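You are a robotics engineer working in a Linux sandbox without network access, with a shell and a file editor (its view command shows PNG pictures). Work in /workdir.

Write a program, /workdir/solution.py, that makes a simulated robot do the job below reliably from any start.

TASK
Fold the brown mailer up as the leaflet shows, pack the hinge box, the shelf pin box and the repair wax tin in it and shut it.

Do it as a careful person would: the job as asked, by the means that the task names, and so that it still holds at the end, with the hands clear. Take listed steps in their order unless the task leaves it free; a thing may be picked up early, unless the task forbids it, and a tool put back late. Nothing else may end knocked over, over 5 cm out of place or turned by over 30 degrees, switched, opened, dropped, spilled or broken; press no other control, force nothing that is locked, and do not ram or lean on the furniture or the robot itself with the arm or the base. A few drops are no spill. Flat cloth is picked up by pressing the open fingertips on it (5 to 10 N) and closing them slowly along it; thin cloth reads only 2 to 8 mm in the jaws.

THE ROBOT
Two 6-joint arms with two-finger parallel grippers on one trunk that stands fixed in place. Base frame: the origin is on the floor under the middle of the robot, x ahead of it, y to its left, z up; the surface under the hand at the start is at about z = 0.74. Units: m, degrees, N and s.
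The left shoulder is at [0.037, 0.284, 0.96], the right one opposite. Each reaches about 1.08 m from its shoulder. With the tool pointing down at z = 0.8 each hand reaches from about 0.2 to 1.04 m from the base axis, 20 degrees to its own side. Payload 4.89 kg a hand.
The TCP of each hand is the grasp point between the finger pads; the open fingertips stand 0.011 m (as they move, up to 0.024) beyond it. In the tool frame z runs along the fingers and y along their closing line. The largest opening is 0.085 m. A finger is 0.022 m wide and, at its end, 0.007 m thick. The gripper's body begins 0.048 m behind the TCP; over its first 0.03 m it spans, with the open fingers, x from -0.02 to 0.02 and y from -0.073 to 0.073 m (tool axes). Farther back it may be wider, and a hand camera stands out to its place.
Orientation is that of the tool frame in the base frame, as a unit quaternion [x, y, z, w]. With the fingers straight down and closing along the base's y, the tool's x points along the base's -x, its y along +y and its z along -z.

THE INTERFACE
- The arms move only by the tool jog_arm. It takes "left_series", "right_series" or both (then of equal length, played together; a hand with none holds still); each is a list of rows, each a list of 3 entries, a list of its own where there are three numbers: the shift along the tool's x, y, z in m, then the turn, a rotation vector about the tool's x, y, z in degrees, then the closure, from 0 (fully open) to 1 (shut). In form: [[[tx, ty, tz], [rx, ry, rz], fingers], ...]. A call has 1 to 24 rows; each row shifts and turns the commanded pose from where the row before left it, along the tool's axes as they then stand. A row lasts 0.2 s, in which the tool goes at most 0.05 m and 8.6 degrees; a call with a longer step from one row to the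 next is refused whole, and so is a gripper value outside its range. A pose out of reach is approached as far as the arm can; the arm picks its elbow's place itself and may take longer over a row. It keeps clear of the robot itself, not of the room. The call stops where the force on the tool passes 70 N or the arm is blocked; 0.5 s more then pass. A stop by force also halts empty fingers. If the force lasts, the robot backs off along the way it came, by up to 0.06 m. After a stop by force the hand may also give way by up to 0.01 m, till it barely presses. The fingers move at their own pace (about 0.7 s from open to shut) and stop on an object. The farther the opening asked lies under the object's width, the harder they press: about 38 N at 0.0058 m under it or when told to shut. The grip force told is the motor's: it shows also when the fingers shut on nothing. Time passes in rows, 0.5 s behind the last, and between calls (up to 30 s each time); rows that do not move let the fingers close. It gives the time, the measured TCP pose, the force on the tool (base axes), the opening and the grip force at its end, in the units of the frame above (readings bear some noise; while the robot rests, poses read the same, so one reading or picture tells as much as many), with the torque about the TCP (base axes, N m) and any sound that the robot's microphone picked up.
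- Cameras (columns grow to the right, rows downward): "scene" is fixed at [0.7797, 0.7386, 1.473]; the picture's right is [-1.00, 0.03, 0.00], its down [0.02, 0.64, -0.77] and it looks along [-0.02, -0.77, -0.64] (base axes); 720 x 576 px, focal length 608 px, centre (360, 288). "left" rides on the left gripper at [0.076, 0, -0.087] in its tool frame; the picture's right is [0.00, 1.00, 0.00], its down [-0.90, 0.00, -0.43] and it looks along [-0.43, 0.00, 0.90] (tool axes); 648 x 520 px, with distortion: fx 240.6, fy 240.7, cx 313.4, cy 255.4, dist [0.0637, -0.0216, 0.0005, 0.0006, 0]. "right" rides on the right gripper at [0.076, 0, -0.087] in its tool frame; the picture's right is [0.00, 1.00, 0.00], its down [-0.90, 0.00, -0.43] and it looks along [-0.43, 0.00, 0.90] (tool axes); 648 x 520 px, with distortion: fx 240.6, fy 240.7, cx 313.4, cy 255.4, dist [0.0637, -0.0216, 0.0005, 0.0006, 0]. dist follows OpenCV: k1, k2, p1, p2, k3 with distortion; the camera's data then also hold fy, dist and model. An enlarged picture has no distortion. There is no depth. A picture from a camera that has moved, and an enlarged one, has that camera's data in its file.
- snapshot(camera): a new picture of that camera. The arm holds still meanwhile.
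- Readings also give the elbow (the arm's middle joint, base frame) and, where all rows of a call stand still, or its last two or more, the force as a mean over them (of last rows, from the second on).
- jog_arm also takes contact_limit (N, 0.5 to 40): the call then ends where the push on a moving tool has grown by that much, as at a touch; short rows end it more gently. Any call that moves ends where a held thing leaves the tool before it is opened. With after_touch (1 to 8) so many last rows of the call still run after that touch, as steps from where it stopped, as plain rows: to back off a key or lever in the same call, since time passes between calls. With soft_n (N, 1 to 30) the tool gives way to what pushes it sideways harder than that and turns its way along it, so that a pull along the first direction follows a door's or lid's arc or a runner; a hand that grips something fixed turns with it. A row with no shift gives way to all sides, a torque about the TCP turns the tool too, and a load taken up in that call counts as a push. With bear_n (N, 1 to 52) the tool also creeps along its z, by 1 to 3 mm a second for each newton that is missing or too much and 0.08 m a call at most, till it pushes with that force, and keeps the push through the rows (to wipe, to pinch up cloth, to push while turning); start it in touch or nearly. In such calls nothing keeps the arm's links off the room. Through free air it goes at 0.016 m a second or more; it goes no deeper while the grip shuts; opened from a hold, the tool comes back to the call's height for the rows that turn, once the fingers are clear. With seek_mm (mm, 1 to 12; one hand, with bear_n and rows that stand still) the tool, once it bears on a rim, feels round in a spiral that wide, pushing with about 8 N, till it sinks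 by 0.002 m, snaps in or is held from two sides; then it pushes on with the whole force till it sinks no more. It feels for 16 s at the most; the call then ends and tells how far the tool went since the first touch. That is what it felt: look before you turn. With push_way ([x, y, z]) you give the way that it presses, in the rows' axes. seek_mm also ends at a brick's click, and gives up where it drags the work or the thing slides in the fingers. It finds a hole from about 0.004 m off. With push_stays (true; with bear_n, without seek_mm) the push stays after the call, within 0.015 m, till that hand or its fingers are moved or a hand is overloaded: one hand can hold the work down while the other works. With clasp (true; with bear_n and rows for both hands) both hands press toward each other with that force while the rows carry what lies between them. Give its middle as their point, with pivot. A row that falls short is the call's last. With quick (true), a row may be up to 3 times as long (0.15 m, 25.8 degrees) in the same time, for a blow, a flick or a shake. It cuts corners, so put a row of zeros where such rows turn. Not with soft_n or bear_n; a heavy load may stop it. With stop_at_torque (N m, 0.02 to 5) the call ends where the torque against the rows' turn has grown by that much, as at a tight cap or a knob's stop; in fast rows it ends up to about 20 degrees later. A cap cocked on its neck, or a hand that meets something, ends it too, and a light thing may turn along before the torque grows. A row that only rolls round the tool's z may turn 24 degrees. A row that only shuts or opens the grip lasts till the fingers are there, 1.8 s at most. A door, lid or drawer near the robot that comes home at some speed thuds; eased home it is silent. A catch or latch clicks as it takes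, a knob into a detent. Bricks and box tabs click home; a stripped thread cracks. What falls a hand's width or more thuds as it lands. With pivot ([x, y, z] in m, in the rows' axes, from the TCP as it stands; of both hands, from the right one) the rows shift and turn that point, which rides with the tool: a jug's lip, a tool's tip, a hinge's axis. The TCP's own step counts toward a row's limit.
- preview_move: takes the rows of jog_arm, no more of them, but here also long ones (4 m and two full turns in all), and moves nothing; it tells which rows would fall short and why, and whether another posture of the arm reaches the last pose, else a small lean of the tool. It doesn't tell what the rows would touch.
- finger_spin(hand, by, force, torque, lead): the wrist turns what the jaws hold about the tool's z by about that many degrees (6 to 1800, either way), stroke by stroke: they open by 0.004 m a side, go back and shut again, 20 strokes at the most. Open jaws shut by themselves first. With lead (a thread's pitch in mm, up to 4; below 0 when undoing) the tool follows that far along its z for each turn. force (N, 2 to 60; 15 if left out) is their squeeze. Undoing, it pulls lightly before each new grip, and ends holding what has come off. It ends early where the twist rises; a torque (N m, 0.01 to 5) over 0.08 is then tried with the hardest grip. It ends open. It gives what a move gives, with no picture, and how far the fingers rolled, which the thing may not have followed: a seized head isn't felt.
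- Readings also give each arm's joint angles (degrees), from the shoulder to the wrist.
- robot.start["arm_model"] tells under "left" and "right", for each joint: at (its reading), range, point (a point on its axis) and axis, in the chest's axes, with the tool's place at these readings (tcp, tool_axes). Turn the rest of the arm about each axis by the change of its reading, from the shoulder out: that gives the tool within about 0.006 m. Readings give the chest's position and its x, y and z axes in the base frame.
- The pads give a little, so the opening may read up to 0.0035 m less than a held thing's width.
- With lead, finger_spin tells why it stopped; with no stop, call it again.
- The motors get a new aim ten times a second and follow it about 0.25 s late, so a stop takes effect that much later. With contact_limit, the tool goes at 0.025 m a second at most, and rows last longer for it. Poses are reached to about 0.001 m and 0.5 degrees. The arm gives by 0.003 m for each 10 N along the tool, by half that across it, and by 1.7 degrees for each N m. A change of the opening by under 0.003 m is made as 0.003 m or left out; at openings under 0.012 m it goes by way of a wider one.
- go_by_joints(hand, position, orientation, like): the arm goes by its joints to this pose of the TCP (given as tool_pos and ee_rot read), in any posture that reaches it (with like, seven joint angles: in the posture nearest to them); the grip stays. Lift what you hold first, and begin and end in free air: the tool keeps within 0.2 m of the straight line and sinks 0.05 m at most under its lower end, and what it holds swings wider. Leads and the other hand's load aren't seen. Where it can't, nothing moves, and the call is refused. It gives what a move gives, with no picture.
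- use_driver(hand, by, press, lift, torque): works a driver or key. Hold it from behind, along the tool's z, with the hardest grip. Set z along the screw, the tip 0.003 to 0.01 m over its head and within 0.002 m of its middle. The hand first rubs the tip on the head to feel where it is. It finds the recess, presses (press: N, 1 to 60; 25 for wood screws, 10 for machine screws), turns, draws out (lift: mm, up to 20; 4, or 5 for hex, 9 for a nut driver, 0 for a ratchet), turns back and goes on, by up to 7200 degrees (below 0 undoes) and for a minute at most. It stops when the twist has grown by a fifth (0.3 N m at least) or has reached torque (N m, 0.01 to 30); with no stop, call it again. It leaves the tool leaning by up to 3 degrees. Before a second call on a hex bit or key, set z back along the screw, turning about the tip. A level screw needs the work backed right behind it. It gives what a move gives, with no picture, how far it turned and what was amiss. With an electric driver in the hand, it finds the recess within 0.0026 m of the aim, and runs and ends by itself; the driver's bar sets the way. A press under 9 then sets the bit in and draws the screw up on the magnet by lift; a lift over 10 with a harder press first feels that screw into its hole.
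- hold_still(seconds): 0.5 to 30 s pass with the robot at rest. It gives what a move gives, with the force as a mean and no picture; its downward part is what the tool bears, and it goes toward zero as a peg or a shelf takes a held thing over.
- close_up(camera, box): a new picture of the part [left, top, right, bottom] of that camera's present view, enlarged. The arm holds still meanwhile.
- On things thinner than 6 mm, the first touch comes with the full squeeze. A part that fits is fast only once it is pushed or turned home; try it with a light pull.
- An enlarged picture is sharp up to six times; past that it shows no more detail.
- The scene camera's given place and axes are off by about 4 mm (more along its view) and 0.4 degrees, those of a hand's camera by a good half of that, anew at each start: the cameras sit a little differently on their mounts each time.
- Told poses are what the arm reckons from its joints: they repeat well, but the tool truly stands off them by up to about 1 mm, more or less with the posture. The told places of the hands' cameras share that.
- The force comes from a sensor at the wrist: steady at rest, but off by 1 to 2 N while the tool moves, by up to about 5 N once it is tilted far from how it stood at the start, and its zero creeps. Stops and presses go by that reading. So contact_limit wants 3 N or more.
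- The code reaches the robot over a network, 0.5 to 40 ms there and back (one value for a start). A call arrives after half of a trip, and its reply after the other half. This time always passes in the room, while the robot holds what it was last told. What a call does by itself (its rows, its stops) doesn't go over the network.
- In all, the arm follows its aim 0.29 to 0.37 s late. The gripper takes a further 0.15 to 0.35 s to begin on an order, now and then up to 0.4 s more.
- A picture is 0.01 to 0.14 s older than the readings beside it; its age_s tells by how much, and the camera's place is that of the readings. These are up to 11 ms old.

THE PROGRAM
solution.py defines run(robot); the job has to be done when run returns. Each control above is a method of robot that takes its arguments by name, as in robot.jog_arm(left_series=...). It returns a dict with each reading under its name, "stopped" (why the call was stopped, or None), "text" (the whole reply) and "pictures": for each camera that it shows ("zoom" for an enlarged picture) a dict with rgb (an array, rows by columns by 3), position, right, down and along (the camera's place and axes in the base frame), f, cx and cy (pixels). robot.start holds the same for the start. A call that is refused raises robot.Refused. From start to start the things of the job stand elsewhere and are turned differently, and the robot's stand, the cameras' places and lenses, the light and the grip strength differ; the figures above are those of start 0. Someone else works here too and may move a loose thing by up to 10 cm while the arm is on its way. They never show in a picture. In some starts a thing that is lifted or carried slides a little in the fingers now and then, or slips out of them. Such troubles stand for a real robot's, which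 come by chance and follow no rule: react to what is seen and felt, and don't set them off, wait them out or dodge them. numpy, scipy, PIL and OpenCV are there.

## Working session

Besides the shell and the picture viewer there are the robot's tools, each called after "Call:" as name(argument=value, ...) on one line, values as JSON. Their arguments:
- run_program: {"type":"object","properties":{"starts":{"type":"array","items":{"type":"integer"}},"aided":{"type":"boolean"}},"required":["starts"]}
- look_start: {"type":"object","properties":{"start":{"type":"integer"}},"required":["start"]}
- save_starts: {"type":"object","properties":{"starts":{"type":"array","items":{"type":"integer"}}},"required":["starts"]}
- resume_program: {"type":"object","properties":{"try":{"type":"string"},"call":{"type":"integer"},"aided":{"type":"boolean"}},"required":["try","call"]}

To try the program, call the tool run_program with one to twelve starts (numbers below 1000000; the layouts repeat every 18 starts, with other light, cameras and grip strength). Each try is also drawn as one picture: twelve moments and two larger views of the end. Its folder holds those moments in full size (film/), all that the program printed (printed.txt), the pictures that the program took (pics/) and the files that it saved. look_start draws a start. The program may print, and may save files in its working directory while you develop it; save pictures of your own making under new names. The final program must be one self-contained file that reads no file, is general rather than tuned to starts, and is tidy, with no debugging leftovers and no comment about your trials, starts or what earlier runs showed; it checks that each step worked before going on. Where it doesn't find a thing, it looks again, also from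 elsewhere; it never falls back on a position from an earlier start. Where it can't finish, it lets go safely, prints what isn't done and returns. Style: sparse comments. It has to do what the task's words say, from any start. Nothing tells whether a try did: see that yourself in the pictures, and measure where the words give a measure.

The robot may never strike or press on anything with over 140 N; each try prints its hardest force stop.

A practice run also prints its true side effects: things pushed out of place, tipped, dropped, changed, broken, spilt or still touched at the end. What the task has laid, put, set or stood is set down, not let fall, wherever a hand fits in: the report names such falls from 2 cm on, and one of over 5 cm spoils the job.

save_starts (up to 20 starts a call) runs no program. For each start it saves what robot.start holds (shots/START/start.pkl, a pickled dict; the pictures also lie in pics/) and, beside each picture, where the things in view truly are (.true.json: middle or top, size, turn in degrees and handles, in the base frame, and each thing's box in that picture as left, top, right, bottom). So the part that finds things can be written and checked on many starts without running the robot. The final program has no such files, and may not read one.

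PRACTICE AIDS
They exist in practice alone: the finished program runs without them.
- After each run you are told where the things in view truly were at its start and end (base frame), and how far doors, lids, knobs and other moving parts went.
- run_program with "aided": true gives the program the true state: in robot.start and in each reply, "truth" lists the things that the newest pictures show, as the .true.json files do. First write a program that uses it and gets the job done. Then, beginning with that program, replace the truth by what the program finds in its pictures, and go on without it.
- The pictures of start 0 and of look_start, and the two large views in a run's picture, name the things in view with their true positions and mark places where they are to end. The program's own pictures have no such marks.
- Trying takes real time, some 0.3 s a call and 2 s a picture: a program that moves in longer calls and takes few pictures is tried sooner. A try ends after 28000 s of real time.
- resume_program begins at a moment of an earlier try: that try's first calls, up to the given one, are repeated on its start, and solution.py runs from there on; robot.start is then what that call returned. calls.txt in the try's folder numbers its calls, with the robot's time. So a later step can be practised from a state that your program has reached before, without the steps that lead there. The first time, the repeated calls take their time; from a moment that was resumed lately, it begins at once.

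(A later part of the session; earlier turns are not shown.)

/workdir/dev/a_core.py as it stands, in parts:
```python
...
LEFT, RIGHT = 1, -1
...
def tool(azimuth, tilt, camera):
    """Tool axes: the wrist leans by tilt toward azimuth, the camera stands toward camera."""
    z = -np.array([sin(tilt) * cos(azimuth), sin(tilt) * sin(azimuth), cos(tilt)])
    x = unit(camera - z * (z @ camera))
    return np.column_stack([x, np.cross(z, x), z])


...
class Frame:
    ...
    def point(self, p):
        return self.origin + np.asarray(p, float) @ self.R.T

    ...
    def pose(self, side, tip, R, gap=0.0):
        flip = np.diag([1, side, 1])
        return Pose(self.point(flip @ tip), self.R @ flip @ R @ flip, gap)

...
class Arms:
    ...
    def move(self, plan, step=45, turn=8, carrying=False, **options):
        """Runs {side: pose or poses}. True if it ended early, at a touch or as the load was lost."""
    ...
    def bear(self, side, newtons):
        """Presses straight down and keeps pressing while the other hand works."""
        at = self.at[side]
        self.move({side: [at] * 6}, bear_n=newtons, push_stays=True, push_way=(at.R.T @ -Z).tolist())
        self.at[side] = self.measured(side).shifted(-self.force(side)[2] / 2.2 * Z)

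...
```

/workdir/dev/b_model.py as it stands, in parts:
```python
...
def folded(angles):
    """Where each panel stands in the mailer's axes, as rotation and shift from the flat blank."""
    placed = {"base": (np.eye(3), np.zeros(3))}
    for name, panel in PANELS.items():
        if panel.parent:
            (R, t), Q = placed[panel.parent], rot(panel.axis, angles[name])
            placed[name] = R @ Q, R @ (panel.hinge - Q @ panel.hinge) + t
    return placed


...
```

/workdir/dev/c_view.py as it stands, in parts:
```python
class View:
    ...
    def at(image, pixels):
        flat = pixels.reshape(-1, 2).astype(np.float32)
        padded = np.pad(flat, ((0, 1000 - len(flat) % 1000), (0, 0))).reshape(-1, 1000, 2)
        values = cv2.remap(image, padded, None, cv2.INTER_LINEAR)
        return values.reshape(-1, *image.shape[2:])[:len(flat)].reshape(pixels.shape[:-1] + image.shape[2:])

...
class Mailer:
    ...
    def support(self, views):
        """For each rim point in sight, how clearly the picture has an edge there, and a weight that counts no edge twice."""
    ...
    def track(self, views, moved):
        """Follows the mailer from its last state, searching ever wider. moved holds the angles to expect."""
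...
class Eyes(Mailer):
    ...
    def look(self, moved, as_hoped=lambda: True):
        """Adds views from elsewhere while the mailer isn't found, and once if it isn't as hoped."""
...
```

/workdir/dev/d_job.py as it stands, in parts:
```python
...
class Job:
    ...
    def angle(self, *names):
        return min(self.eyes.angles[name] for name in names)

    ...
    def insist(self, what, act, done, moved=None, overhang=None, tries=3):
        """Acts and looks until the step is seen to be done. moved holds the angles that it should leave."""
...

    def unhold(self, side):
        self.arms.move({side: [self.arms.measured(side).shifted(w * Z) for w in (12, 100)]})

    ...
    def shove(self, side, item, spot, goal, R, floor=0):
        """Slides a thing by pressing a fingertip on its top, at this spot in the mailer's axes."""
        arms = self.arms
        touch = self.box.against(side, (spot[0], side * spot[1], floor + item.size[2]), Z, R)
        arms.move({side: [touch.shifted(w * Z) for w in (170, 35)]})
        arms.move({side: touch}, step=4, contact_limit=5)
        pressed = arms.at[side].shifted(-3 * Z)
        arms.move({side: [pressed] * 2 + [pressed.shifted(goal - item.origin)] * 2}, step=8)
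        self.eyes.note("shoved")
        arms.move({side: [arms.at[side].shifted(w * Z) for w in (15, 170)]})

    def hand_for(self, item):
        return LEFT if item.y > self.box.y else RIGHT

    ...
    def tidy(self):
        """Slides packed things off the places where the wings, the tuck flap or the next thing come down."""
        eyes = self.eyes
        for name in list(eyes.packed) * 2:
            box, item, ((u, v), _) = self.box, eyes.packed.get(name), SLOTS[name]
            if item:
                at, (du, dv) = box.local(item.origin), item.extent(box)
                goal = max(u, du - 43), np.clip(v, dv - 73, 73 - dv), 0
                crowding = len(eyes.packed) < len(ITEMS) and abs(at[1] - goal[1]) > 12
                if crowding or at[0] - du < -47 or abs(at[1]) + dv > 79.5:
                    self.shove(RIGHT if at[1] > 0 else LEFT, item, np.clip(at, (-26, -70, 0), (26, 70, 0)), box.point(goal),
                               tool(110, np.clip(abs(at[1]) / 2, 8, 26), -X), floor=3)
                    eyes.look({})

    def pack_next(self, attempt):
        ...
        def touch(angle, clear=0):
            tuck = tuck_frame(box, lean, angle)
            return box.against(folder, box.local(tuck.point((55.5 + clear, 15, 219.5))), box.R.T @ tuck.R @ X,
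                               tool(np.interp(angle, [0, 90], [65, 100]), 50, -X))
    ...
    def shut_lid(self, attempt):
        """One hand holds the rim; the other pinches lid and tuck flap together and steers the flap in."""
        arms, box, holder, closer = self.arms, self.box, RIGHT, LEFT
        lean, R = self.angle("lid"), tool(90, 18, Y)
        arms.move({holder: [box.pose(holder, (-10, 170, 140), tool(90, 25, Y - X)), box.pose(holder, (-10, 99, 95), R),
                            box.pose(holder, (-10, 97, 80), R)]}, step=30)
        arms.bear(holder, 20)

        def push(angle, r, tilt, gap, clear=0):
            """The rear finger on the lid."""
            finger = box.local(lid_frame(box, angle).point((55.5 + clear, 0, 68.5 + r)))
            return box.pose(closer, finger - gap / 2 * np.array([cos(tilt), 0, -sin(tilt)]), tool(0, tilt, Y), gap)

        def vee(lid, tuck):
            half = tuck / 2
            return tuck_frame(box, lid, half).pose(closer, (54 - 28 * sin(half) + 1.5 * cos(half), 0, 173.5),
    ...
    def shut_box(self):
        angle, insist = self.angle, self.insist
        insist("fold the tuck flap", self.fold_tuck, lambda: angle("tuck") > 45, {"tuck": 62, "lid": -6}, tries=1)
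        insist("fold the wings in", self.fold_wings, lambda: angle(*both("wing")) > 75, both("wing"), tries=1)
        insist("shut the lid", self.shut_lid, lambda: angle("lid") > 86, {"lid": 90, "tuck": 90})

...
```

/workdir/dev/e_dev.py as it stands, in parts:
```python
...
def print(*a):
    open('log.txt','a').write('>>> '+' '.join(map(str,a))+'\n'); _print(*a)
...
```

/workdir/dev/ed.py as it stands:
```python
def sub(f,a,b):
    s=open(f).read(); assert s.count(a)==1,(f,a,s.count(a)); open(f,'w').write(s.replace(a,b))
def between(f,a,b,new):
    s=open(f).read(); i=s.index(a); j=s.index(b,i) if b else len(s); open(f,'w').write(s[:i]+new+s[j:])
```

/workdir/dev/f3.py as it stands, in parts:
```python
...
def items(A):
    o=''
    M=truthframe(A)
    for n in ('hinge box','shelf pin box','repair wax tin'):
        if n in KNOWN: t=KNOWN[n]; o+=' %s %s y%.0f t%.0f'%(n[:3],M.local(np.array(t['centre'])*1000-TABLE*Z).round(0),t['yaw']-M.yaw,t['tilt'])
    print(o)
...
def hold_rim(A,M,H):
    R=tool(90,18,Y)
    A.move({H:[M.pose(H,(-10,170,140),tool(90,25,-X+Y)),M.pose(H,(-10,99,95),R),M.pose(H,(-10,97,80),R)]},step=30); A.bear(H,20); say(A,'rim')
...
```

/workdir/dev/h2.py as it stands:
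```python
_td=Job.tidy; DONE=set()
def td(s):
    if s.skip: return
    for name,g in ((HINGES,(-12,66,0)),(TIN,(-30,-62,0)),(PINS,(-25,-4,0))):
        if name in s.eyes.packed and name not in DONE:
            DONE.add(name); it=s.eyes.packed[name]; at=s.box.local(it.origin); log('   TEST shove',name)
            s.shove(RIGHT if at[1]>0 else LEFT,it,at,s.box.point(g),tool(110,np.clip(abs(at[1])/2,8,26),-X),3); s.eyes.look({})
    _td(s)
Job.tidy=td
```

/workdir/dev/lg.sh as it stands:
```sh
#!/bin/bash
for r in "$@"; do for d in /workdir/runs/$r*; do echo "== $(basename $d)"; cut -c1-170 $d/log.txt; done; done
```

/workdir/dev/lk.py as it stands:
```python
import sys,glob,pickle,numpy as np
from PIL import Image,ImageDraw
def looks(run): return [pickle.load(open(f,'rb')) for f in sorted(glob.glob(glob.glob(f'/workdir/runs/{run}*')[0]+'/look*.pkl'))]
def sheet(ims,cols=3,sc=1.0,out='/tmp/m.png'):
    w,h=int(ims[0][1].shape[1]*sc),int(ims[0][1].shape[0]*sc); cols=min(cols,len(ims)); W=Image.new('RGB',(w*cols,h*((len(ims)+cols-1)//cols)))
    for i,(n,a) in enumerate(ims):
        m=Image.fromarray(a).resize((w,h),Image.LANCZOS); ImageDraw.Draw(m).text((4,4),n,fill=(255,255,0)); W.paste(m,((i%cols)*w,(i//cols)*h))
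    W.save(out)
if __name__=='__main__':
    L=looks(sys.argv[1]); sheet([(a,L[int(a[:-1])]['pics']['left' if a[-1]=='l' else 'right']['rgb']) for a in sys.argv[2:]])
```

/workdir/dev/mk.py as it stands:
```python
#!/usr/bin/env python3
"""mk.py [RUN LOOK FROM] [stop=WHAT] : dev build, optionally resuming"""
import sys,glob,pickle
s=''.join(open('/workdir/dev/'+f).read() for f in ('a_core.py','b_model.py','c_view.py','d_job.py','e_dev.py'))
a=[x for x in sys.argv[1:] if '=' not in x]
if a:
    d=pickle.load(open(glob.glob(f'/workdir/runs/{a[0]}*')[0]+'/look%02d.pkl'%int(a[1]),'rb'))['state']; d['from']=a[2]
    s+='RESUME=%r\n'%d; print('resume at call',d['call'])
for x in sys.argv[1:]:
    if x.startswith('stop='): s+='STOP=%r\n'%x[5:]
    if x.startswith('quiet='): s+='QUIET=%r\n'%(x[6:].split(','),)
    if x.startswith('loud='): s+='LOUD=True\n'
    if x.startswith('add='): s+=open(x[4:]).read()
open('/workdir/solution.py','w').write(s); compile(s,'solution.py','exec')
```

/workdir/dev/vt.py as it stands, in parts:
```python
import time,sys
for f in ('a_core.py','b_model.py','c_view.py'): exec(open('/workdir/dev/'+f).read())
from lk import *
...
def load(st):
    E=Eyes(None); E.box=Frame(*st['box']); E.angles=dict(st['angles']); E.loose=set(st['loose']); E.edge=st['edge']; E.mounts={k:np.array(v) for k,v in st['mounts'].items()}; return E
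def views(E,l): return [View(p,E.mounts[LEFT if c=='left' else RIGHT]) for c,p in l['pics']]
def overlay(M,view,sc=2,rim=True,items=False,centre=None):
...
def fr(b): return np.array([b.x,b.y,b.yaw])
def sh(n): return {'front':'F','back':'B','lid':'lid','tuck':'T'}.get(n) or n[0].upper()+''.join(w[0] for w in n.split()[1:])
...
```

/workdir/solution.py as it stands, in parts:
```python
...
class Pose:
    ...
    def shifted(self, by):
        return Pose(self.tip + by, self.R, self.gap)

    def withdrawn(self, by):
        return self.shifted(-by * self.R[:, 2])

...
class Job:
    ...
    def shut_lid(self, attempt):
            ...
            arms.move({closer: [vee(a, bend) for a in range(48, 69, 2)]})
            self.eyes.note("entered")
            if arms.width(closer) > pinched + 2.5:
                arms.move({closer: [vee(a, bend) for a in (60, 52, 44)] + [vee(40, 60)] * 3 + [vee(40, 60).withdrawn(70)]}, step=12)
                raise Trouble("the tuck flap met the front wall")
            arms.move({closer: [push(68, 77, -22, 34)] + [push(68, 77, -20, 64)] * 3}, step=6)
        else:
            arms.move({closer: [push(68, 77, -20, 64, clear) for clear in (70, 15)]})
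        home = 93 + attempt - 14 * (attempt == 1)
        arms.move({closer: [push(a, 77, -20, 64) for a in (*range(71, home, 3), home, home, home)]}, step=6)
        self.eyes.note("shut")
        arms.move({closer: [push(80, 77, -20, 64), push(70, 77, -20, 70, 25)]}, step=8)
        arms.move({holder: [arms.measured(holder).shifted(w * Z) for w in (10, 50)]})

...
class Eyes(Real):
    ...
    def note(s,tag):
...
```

```bash
cd /workdir/dev; cat > q.py <<'E'
from vt import *
ims=[]
L=looks('039'); l=L[-1]; E=load(l['state']); print({sh(k):round(v) for k,v in E.angles.items() if k in E.loose},fr(E.box),l['box'],l['moved'],len(l['pics']))
V=views(E,l)
for v in V[:2]: ims.append(('est',overlay(E,v,3)))
for T in (90,100):
    o=''; E.angles['tuck']=T
    for a in (60,66,70,72,74,76,78,80,83,86,88,90,92,95):
        E.angles['lid']=a; s,w=E.support(V); o+=' %d:%.0f(%.2f)'%(a,(s-.5)@w,s.mean())
    print(o)
E.angles['lid']=74
for v in V[:2]: ims.append(('74',overlay(E,v,3)))
sheet(ims,2)
E
python3 q.py
```

```text
{'lid': 90, 'T': 100, 'Lw': 91, 'Rw': 92} [710.2  43.5  -1.7] (711.0, 44.0, -1.0) {'lid': 90, 'tuck': 90} 2
 60:-9(0.47) 66:0(0.50) 70:12(0.56) 72:19(0.60) 74:34(0.67) 76:46(0.72) 78:47(0.73) 80:48(0.75) 83:60(0.80) 86:62(0.79) 88:61(0.81) 90:60(0.82) 92:60(0.76) 95:59(0.75)
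 60:7(0.53) 66:15(0.55) 70:25(0.60) 72:36(0.66) 74:64(0.75) 76:73(0.79) 78:70(0.79) 80:65(0.80) 83:64(0.82) 86:63(0.82) 88:61(0.82) 90:60(0.82) 92:60(0.76) 95:59(0.75)
```

View /tmp/m.png

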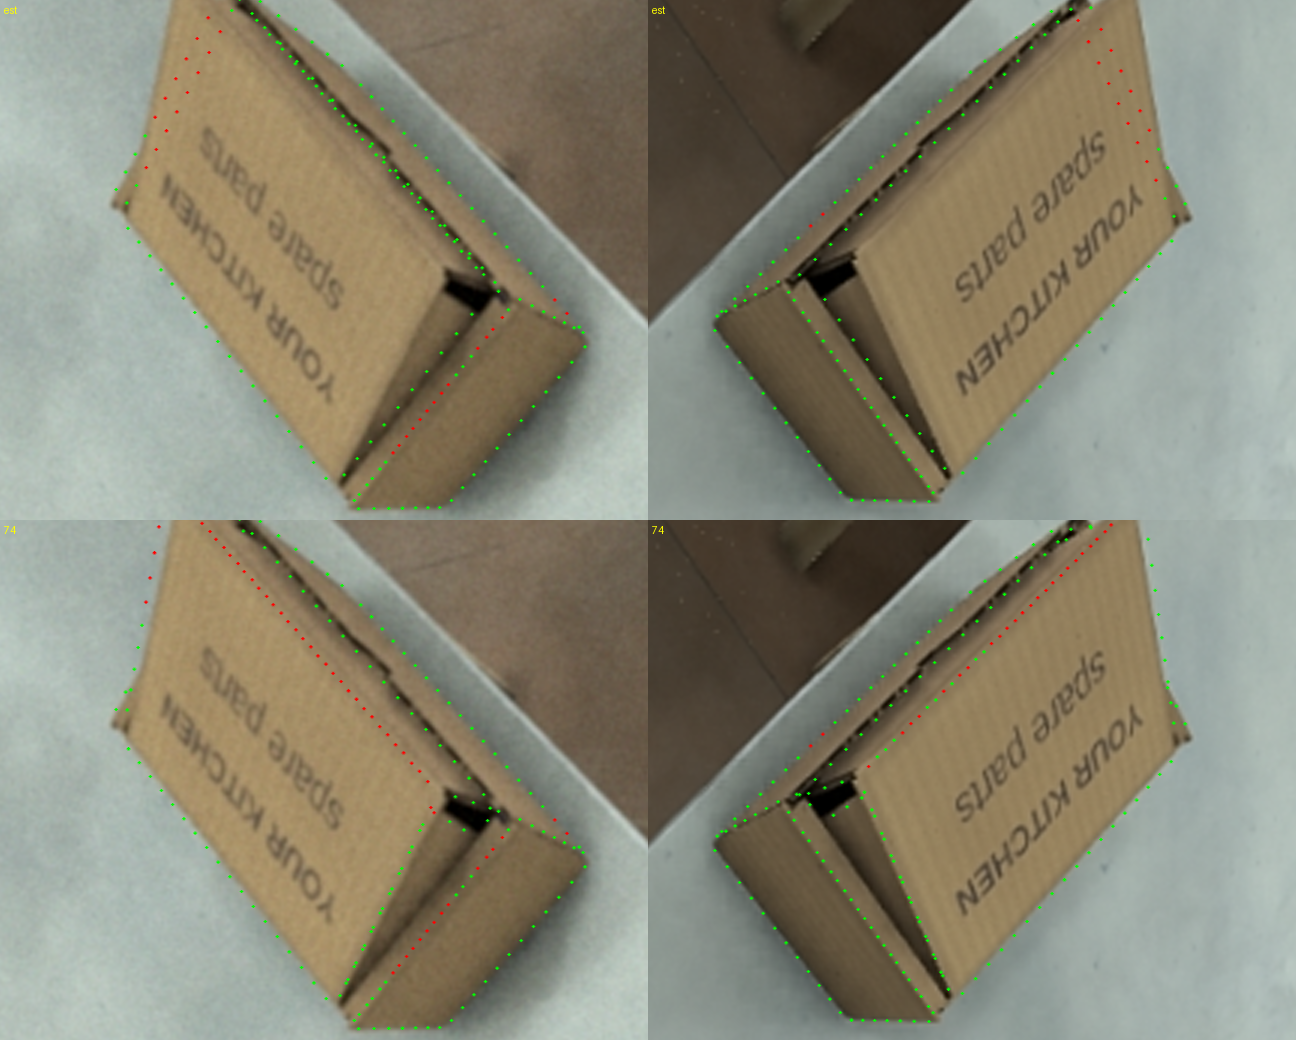

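```bash
cd /workdir/dev; python3 - <<'E'
from ed import *
sub('b_model.py','''    placed = {"base": (np.eye(3), np.zeros(3))}
''','''    placed = {"base": (np.eye(3), np.zeros(3))}
    if angles["lid"] > 60:  # the tuck flap then slides on the front wall
        angles = {**angles, "tuck": 90 + 0.75 * (90 - angles["lid"])}
''')
sub('d_job.py','{"lid": 90, "tuck": 90}','{"lid": 90, "tuck": 75}')
sub('d_job.py','''    def unhold(self, side):''','''    def hold_rim(self, side):
        box, R = self.box, tool(90, 18, Y)
        self.arms.move({side: [box.pose(side, (-10, 170, 140), tool(90, 25, Y - X)), box.pose(side, (-10, 99, 95), R),
                               box.pose(side, (-10, 97, 80), R)]}, step=30)
        self.arms.bear(side, 20)

    def unhold(self, side):''')
sub('d_job.py','''        lean, R = self.angle("lid"), tool(90, 18, Y)
        arms.move({holder: [box.pose(holder, (-10, 170, 140), tool(90, 25, Y - X)), box.pose(holder, (-10, 99, 95), R),
                            box.pose(holder, (-10, 97, 80), R)]}, step=30)
        arms.bear(holder, 20)
''','''        lean = self.angle("lid")
        self.hold_rim(holder)
''')
sub('d_job.py','''                    self.shove(RIGHT if at[1] > 0 else LEFT, item, np.clip(at, (-26, -70, 0), (26, 70, 0)), box.point(goal),
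                               tool(110, np.clip(abs(at[1]) / 2, 8, 26), -X), floor=3)
                    eyes.look({})
''','''                    holder = LEFT if at[1] > 0 else RIGHT
                    self.hold_rim(holder)
                    self.shove(-holder, item, np.clip(at, (-26, -66, 0), (26, 66, 0)), box.point(goal),
                               tool(110, np.clip(abs(at[1]) / 2, 8, 26), -X), floor=3)
                    self.unhold(holder)
                    eyes.look({})
''')
E
cat > q.py <<'E'
from vt import *
for run,i in (('039',-1),('039',-2),('035_start8',-1),('035_start11',-1),('035_start14',-1)):
    l=looks(run)[i]; E=load(l['before']); V=views(E,l); ok=E.track(V,{'lid':90,'tuck':75}); print(run,ok,round(E.angles['lid']),round(E.angles['tuck']),l['angles'].get('lid'),fr(E.box),l['box'])
    o=''
    for a in (60,66,70,72,74,76,78,80,83,86,88,90,92,95):
        E.angles['lid']=a; s,w=E.support(V); o+=' %d:%.0f'%(a,(s-.5)@w)
    print(o)
E
python3 q.py
```

```text
039 True 76 -51 74.2 [710.3  43.9  -1.7] (711.0, 44.0, -1.0)
 60:20 66:48 70:57 72:64 74:77 76:83 78:77 80:48 83:45 86:47 88:45 90:59 92:59 95:58
039 True 31 60 30.2 [709.1  44.   -1.3] (709.0, 44.0, -1.0)
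 60:-14 66:71 70:69 72:75 74:76 76:77 78:80 80:50 83:57 86:70 88:84 90:94 92:93 95:92
035_start8 True 91 75 None [714.3  35.7  -0.7] (715.0, 36.0, 0.0)
 60:2 66:27 70:31 72:32 74:35 76:38 78:41 80:37 83:53 86:79 88:88 90:88 92:87 95:86
035_start11 True 93 75 None [692.3  19.1   0.4] (693.0, 20.0, 0.0)
 60:-14 66:18 70:21 72:23 74:24 76:28 78:31 80:27 83:43 86:67 88:77 90:79 92:78 95:78
035_start14 True 94 75 None [693.  -32.    0.2] (694.0, -33.0, 0.0)
 60:-3 66:32 70:36 72:38 74:40 76:43 78:46 80:41 83:58 86:84 88:91 90:93 92:93 95:92
```

```bash
cd /workdir/dev; python3 - <<'E'
from ed import *
sub('h2.py',"s.shove(RIGHT if","s.hold_rim(LEFT if at[1]>0 else RIGHT); s.shove(RIGHT if")
sub('h2.py',"-X),3); s.eyes","-X),3); s.unhold(LEFT if at[1]>0 else RIGHT); s.eyes")
E
./mk.py 035_start8 12 pack add=h2.py quiet=gripped,carried; sed -i 's/home = 93 + attempt/home = 93 + attempt - 8 * (attempt == 0)/' ../solution.py; grep -c "attempt == " ../solution.py
```

```text
resume at call 148
1
```

Call:
resume_program(try="035_start8", call=148, aided=true)

```text
start 8: the program ran to its end; ended at 902 s after 264 calls; force stops 1, the hardest at 85 N; side effects: none; picture: runs/040_start8/film.png
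truly, at the start (base frame, m): brown mailer middle [0.759, 0.026, 0.741], turned -120.0 degrees; hinge box middle [0.763, -0.322, 0.749], turned 155.0 degrees; brown mailer inside top [0.762, 0.024, 0.743], turned -120.0 degrees; shelf pin box middle [0.887, -0.273, 0.748], turned -83.0 degrees; repair wax tin middle [0.814, 0.386, 0.748], turned -93.0 degrees; brown mailer right inner wall middle [0.659, -0.147, 0.741], turned to 0.0 degrees (shut 90.0, open 0.0); brown mailer right wall top middle [0.677, -0.116, 0.741], turned to -0.0 degrees (shut 90.0, open 0.0); brown mailer right outer wall middle [0.695, -0.084, 0.741], turned to -0.0 degrees (shut 90.0, open 0.0); brown mailer right back ear middle [0.777, -0.116, 0.741], turned to 0.0 degrees (shut 90.0, open 0.0); brown mailer front wall middle [0.683, 0.069, 0.741], turned to 0.0 degrees (shut 90.0, open 0.0); brown mailer right lid wing middle [0.856, -0.153, 0.741], turned to 0.0 degrees (shut 90.0, open 0.0); brown mailer left front ear middle [0.741, 0.168, 0.741], turned to -0.0 degrees (shut 90.0, open 0.0); brown mailer right front ear middle [0.627, -0.03, 0.741], turned to -0.0 degrees (shut 90.0, open 0.0)
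truly, at the end (base frame, m): brown mailer left wall top middle [0.718, 0.128, 0.809], turned to 88.2 degrees (shut 90.0, open 0.0); brown mailer right wall top middle [0.719, -0.052, 0.809], turned to 85.3 degrees (shut 90.0, open 0.0); brown mailer left outer wall middle [0.718, 0.132, 0.775], turned to 89.6 degrees (shut 90.0, open 0.0); brown mailer right outer wall middle [0.719, -0.055, 0.775], turned to 89.6 degrees (shut 90.0, open 0.0); brown mailer left lid wing middle [0.719, 0.12, 0.782], turned to 90.1 degrees (shut 90.0, open 0.0); brown mailer left inner wall middle [0.718, 0.125, 0.776], turned to 91.2 degrees (shut 90.0, open 0.0); brown mailer right lid wing middle [0.72, -0.044, 0.782], turned to 89.8 degrees (shut 90.0, open 0.0); brown mailer right inner wall middle [0.719, -0.048, 0.776], turned to 94.1 degrees (shut 90.0, open 0.0); brown mailer lid middle [0.719, 0.038, 0.807], turned to 90.9 degrees (shut 90.0, open 0.0); brown mailer tuck flap middle [0.667, 0.038, 0.775], turned to 88.7 degrees (shut 90.0, open 0.0); brown mailer front wall middle [0.664, 0.038, 0.775], turned to 89.2 degrees (shut 90.0, open 0.0); brown mailer back wall middle [0.772, 0.039, 0.775], turned to 91.1 degrees (shut 90.0, open 0.0)
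truly, parts that move: brown mailer right inner wall turns from 90 (shut) to 0 (open) degrees: 0 at the start, 0 to 94.8 on the way, 94.1 at the end; brown mailer right wall top turns from 90 (shut) to 0 (open) degrees: -0 at the start, -0 to 85.3 on the way, 85.3 at the end; brown mailer right outer wall turns from 90 (shut) to 0 (open) degrees: -0 at the start, -0 to 90.4 on the way, 89.6 at the end; brown mailer right back ear turns from 90 (shut) to 0 (open) degrees: 0 at the start, 0 to 90 on the way, 89.5 at the end; brown mailer front wall turns from 90 (shut) to 0 (open) degrees: 0 at the start, 0 to 90.6 on the way, 89.2 at the end; brown mailer right lid wing turns from 90 (shut) to 0 (open) degrees: 0 at the start, 0 to 155 on the way, 89.8 at the end; brown mailer left front ear turns from 90 (shut) to 0 (open) degrees: -0 at the start, -0 to 89.5 on the way, 89.5 at the end; brown mailer right front ear turns from 90 (shut) to 0 (open) degrees: -0 at the start, -0 to 90 on the way, 89.5 at the end
Trying to pack the three things: stopped in row 5 (right hand): the force on the tool passed its limit at 85 N (the readings are from after the stop) (hand on the other arm); the commanded pose is now the measured one.
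The mailer is folded, packed and shut.
```

```bash
cd /workdir/dev; ./lg.sh 040 | grep -v "in hand"
```

```text
== 040_start8
   lowered: hin[ 4 47 20] y180 t24 rF[-4 -1  5] rw41.6/10N
   inside: hin(5,51,-2|2)
[0] c167 t393 6v M(713,36,-0.2) lid=-11 pack the three things
   TEST shove hinge box
   shoved: Lbe=90 Rfe=90 hin[-5 60 12] y178 t0 lF[-4  0 20] rF[-1 -2  5]
   !call 173: stopped in row 5 (right hand): the force on the tool passed its limit at 85 N (the readings are from after the
>>> Trying to pack the three things: stopped in row 5 (right hand): the force on the tool passed its limit at 85 N (the readings are from after the stop) (hand on the oth
   inside: hin(-4,60,-1|1)
[1] c182 t424 3v M(713,35,-0.3) pack the three things
   shoved: lF[-5  0 19] rF[-3 -1  2]
   inside: hin(-5,60,-2|2)
[2] c196 t451 3v M(713,36,-0.3) pack the three things
   shoved: lF[-4  1 19] rF[-4  0  3]
   inside: hin(-5,60,-2|2)
[3] c210 t478 3v M(713,35,-0.3) pack the three things
   lowered: rep[ 22 -47  20] y-94 t22 lw48.9/17N rF[-3  0  2]
   inside: hin(-5,60,-2|1) rep(22,-49,69|1)
[4] c229 t508 6v M(714,35,-0.1) pack the three things
   TEST shove repair wax tin
   shoved: rep[-28 -61  11] y-93 t0 lF[4 1 4]
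   inside: hin(-5,60,-1|2) rep(-27,-60,-0|4)
[5] c243 t538 3v M(714,35,0.0) pack the three things
   shoved: lF[-3  1 19] rF[-5  0  5]
   inside: hin(-4,60,-2|2) rep(-26,-60,2|3)
[6] c257 t567 3v M(714,36,-0.0) pack the three things
   shoved: rep[ 20 -49  11] y-93 t0 lF[-1  1  4] rF[-4  0 20]
   inside: hin(-4,60,-1|1) rep(21,-48,62|2)
[7] c271 t595 3v M(714,35,0.1) pack the three things
   shoved: lF[-4  1 20] rF[-2  0  2]
   inside: hin(-4,60,-2|2) rep(21,-48,49|2)
[8] c285 t622 3v M(714,35,0.0) pack the three things
   lowered: she[-14  -4  12] y-180 t0 rw37.7/10N
   inside: hin(-4,60,-2|2) rep(21,-48,65|2) she(-13,-4,-0|4)
[9] c304 t655 6v M(714,35,0.0) pack the three things
   TEST shove shelf pin box
   shoved: she[-22  -4  11] y-180 t0 lF[3 0 5] rF[-7  0 20]
   inside: hin(-4,60,-2|1) rep(21,-48,50|2) she(-20,-4,0|2)
[10] c318 t684 3v M(715,35,0.0) 
   shoved: lF[-4  1 20] rF[-4  0  4]
   inside: hin(-4,59,-0|2) rep(21,-49,65|2) she(-21,-4,-1|4)
[11] c332 t711 3v M(714,36,0.1) 
   shoved: she[-14  -5  11] y-180 t0 lF[-3 -1  5] rF[-7  0 20]
   inside: hin(-4,60,-2|2) rep(20,-48,65|2) she(-13,-4,-0|5)
[12] c346 t740 3v M(715,35,0.1) 
   shoved: hin[-2 56 12] y-180 t0 lF[-4  1 19] rF[-4  1  4]
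   inside: hin(-2,58,-0|3) rep(21,-48,41|3) she(-13,-4,-0|5)
[13] c360 t769 3v M(715,35,0.0) 
   tuck: T=118 lF[2 0 5] rF[-6  0  3] rw3.2/23N
[14] c369 t792 M(716,35,-0.1) T=60 fold the tuck flap
   wings half: Lw=40 Rw=41 T=60 hin[-2 57 12] y180 t0 she[-14  -4  11] y180 t0 rF[-4 -1  3]
   wings: d[2 3 0] Lw=157 Rw=155 hin[-4 56 12] y-180 t0 rF[-4  0  4] rw17.6/1N
[15] c382 t832 M(718,38,0.0) Lw=91 Rw=86/90 fold the wings in
   vee: Lw=90 lid=43 Rw=90 T=126 lF[-3  2  5] lw27.2/2N rF[-7  0 20]
   entered: lid=66 lF[-2  3  3] lw27.6/4N rF[-7  0 20]
   shut: lid=83 T=96 lF[1 0 3] lw64.4/2N rF[-6  0 20]
[16] c402 t877 4v M(718,38,0.1) lid=79 T=-51/100 Lw=115/90 Rw=81/90 shut the lid
   shut: Lfe=90 lid=91 T=89 lF[1 0 4] lw64.8/1N
[17] c412 t902 M(718,38,0.1) lid=103/91 T=75/89 Lw=114/90 Rw=80/90 shut the lid
>>> The mailer is folded, packed and shut.
```

```bash
cd /workdir/dev; python3 - <<'E'
from ed import *
between('d_job.py','        arms.move({side: [touch.shifted(w * Z) for w in (170, 35)]})','    def hand_for(','''        arms.move({side: [touch.withdrawn(170), touch.withdrawn(35)]})
        arms.move({side: touch}, step=4, contact_limit=5)
        pressed = arms.at[side].shifted(-4.5 * Z)
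        arms.move({side: [pressed] * 2 + [pressed.shifted(goal - item.origin)] * 2}, step=8)
        self.eyes.note("shoved")
        lifted = arms.at[side].shifted(15 * Z)
        arms.move({side: [lifted, lifted.withdrawn(150)]})

''')
sub('d_job.py','''        insist("shut the lid"''','''        self.eyes.loose = set()
        insist("shut the lid"''')
E
./mk.py; tail -5 ../solution.py | cut -c1-150
```

```text
    def press_tabs(s):
        if not s.skip: super().press_tabs()
    def tidy(s):
        if not s.skip: super().tidy()
STOP=None
```

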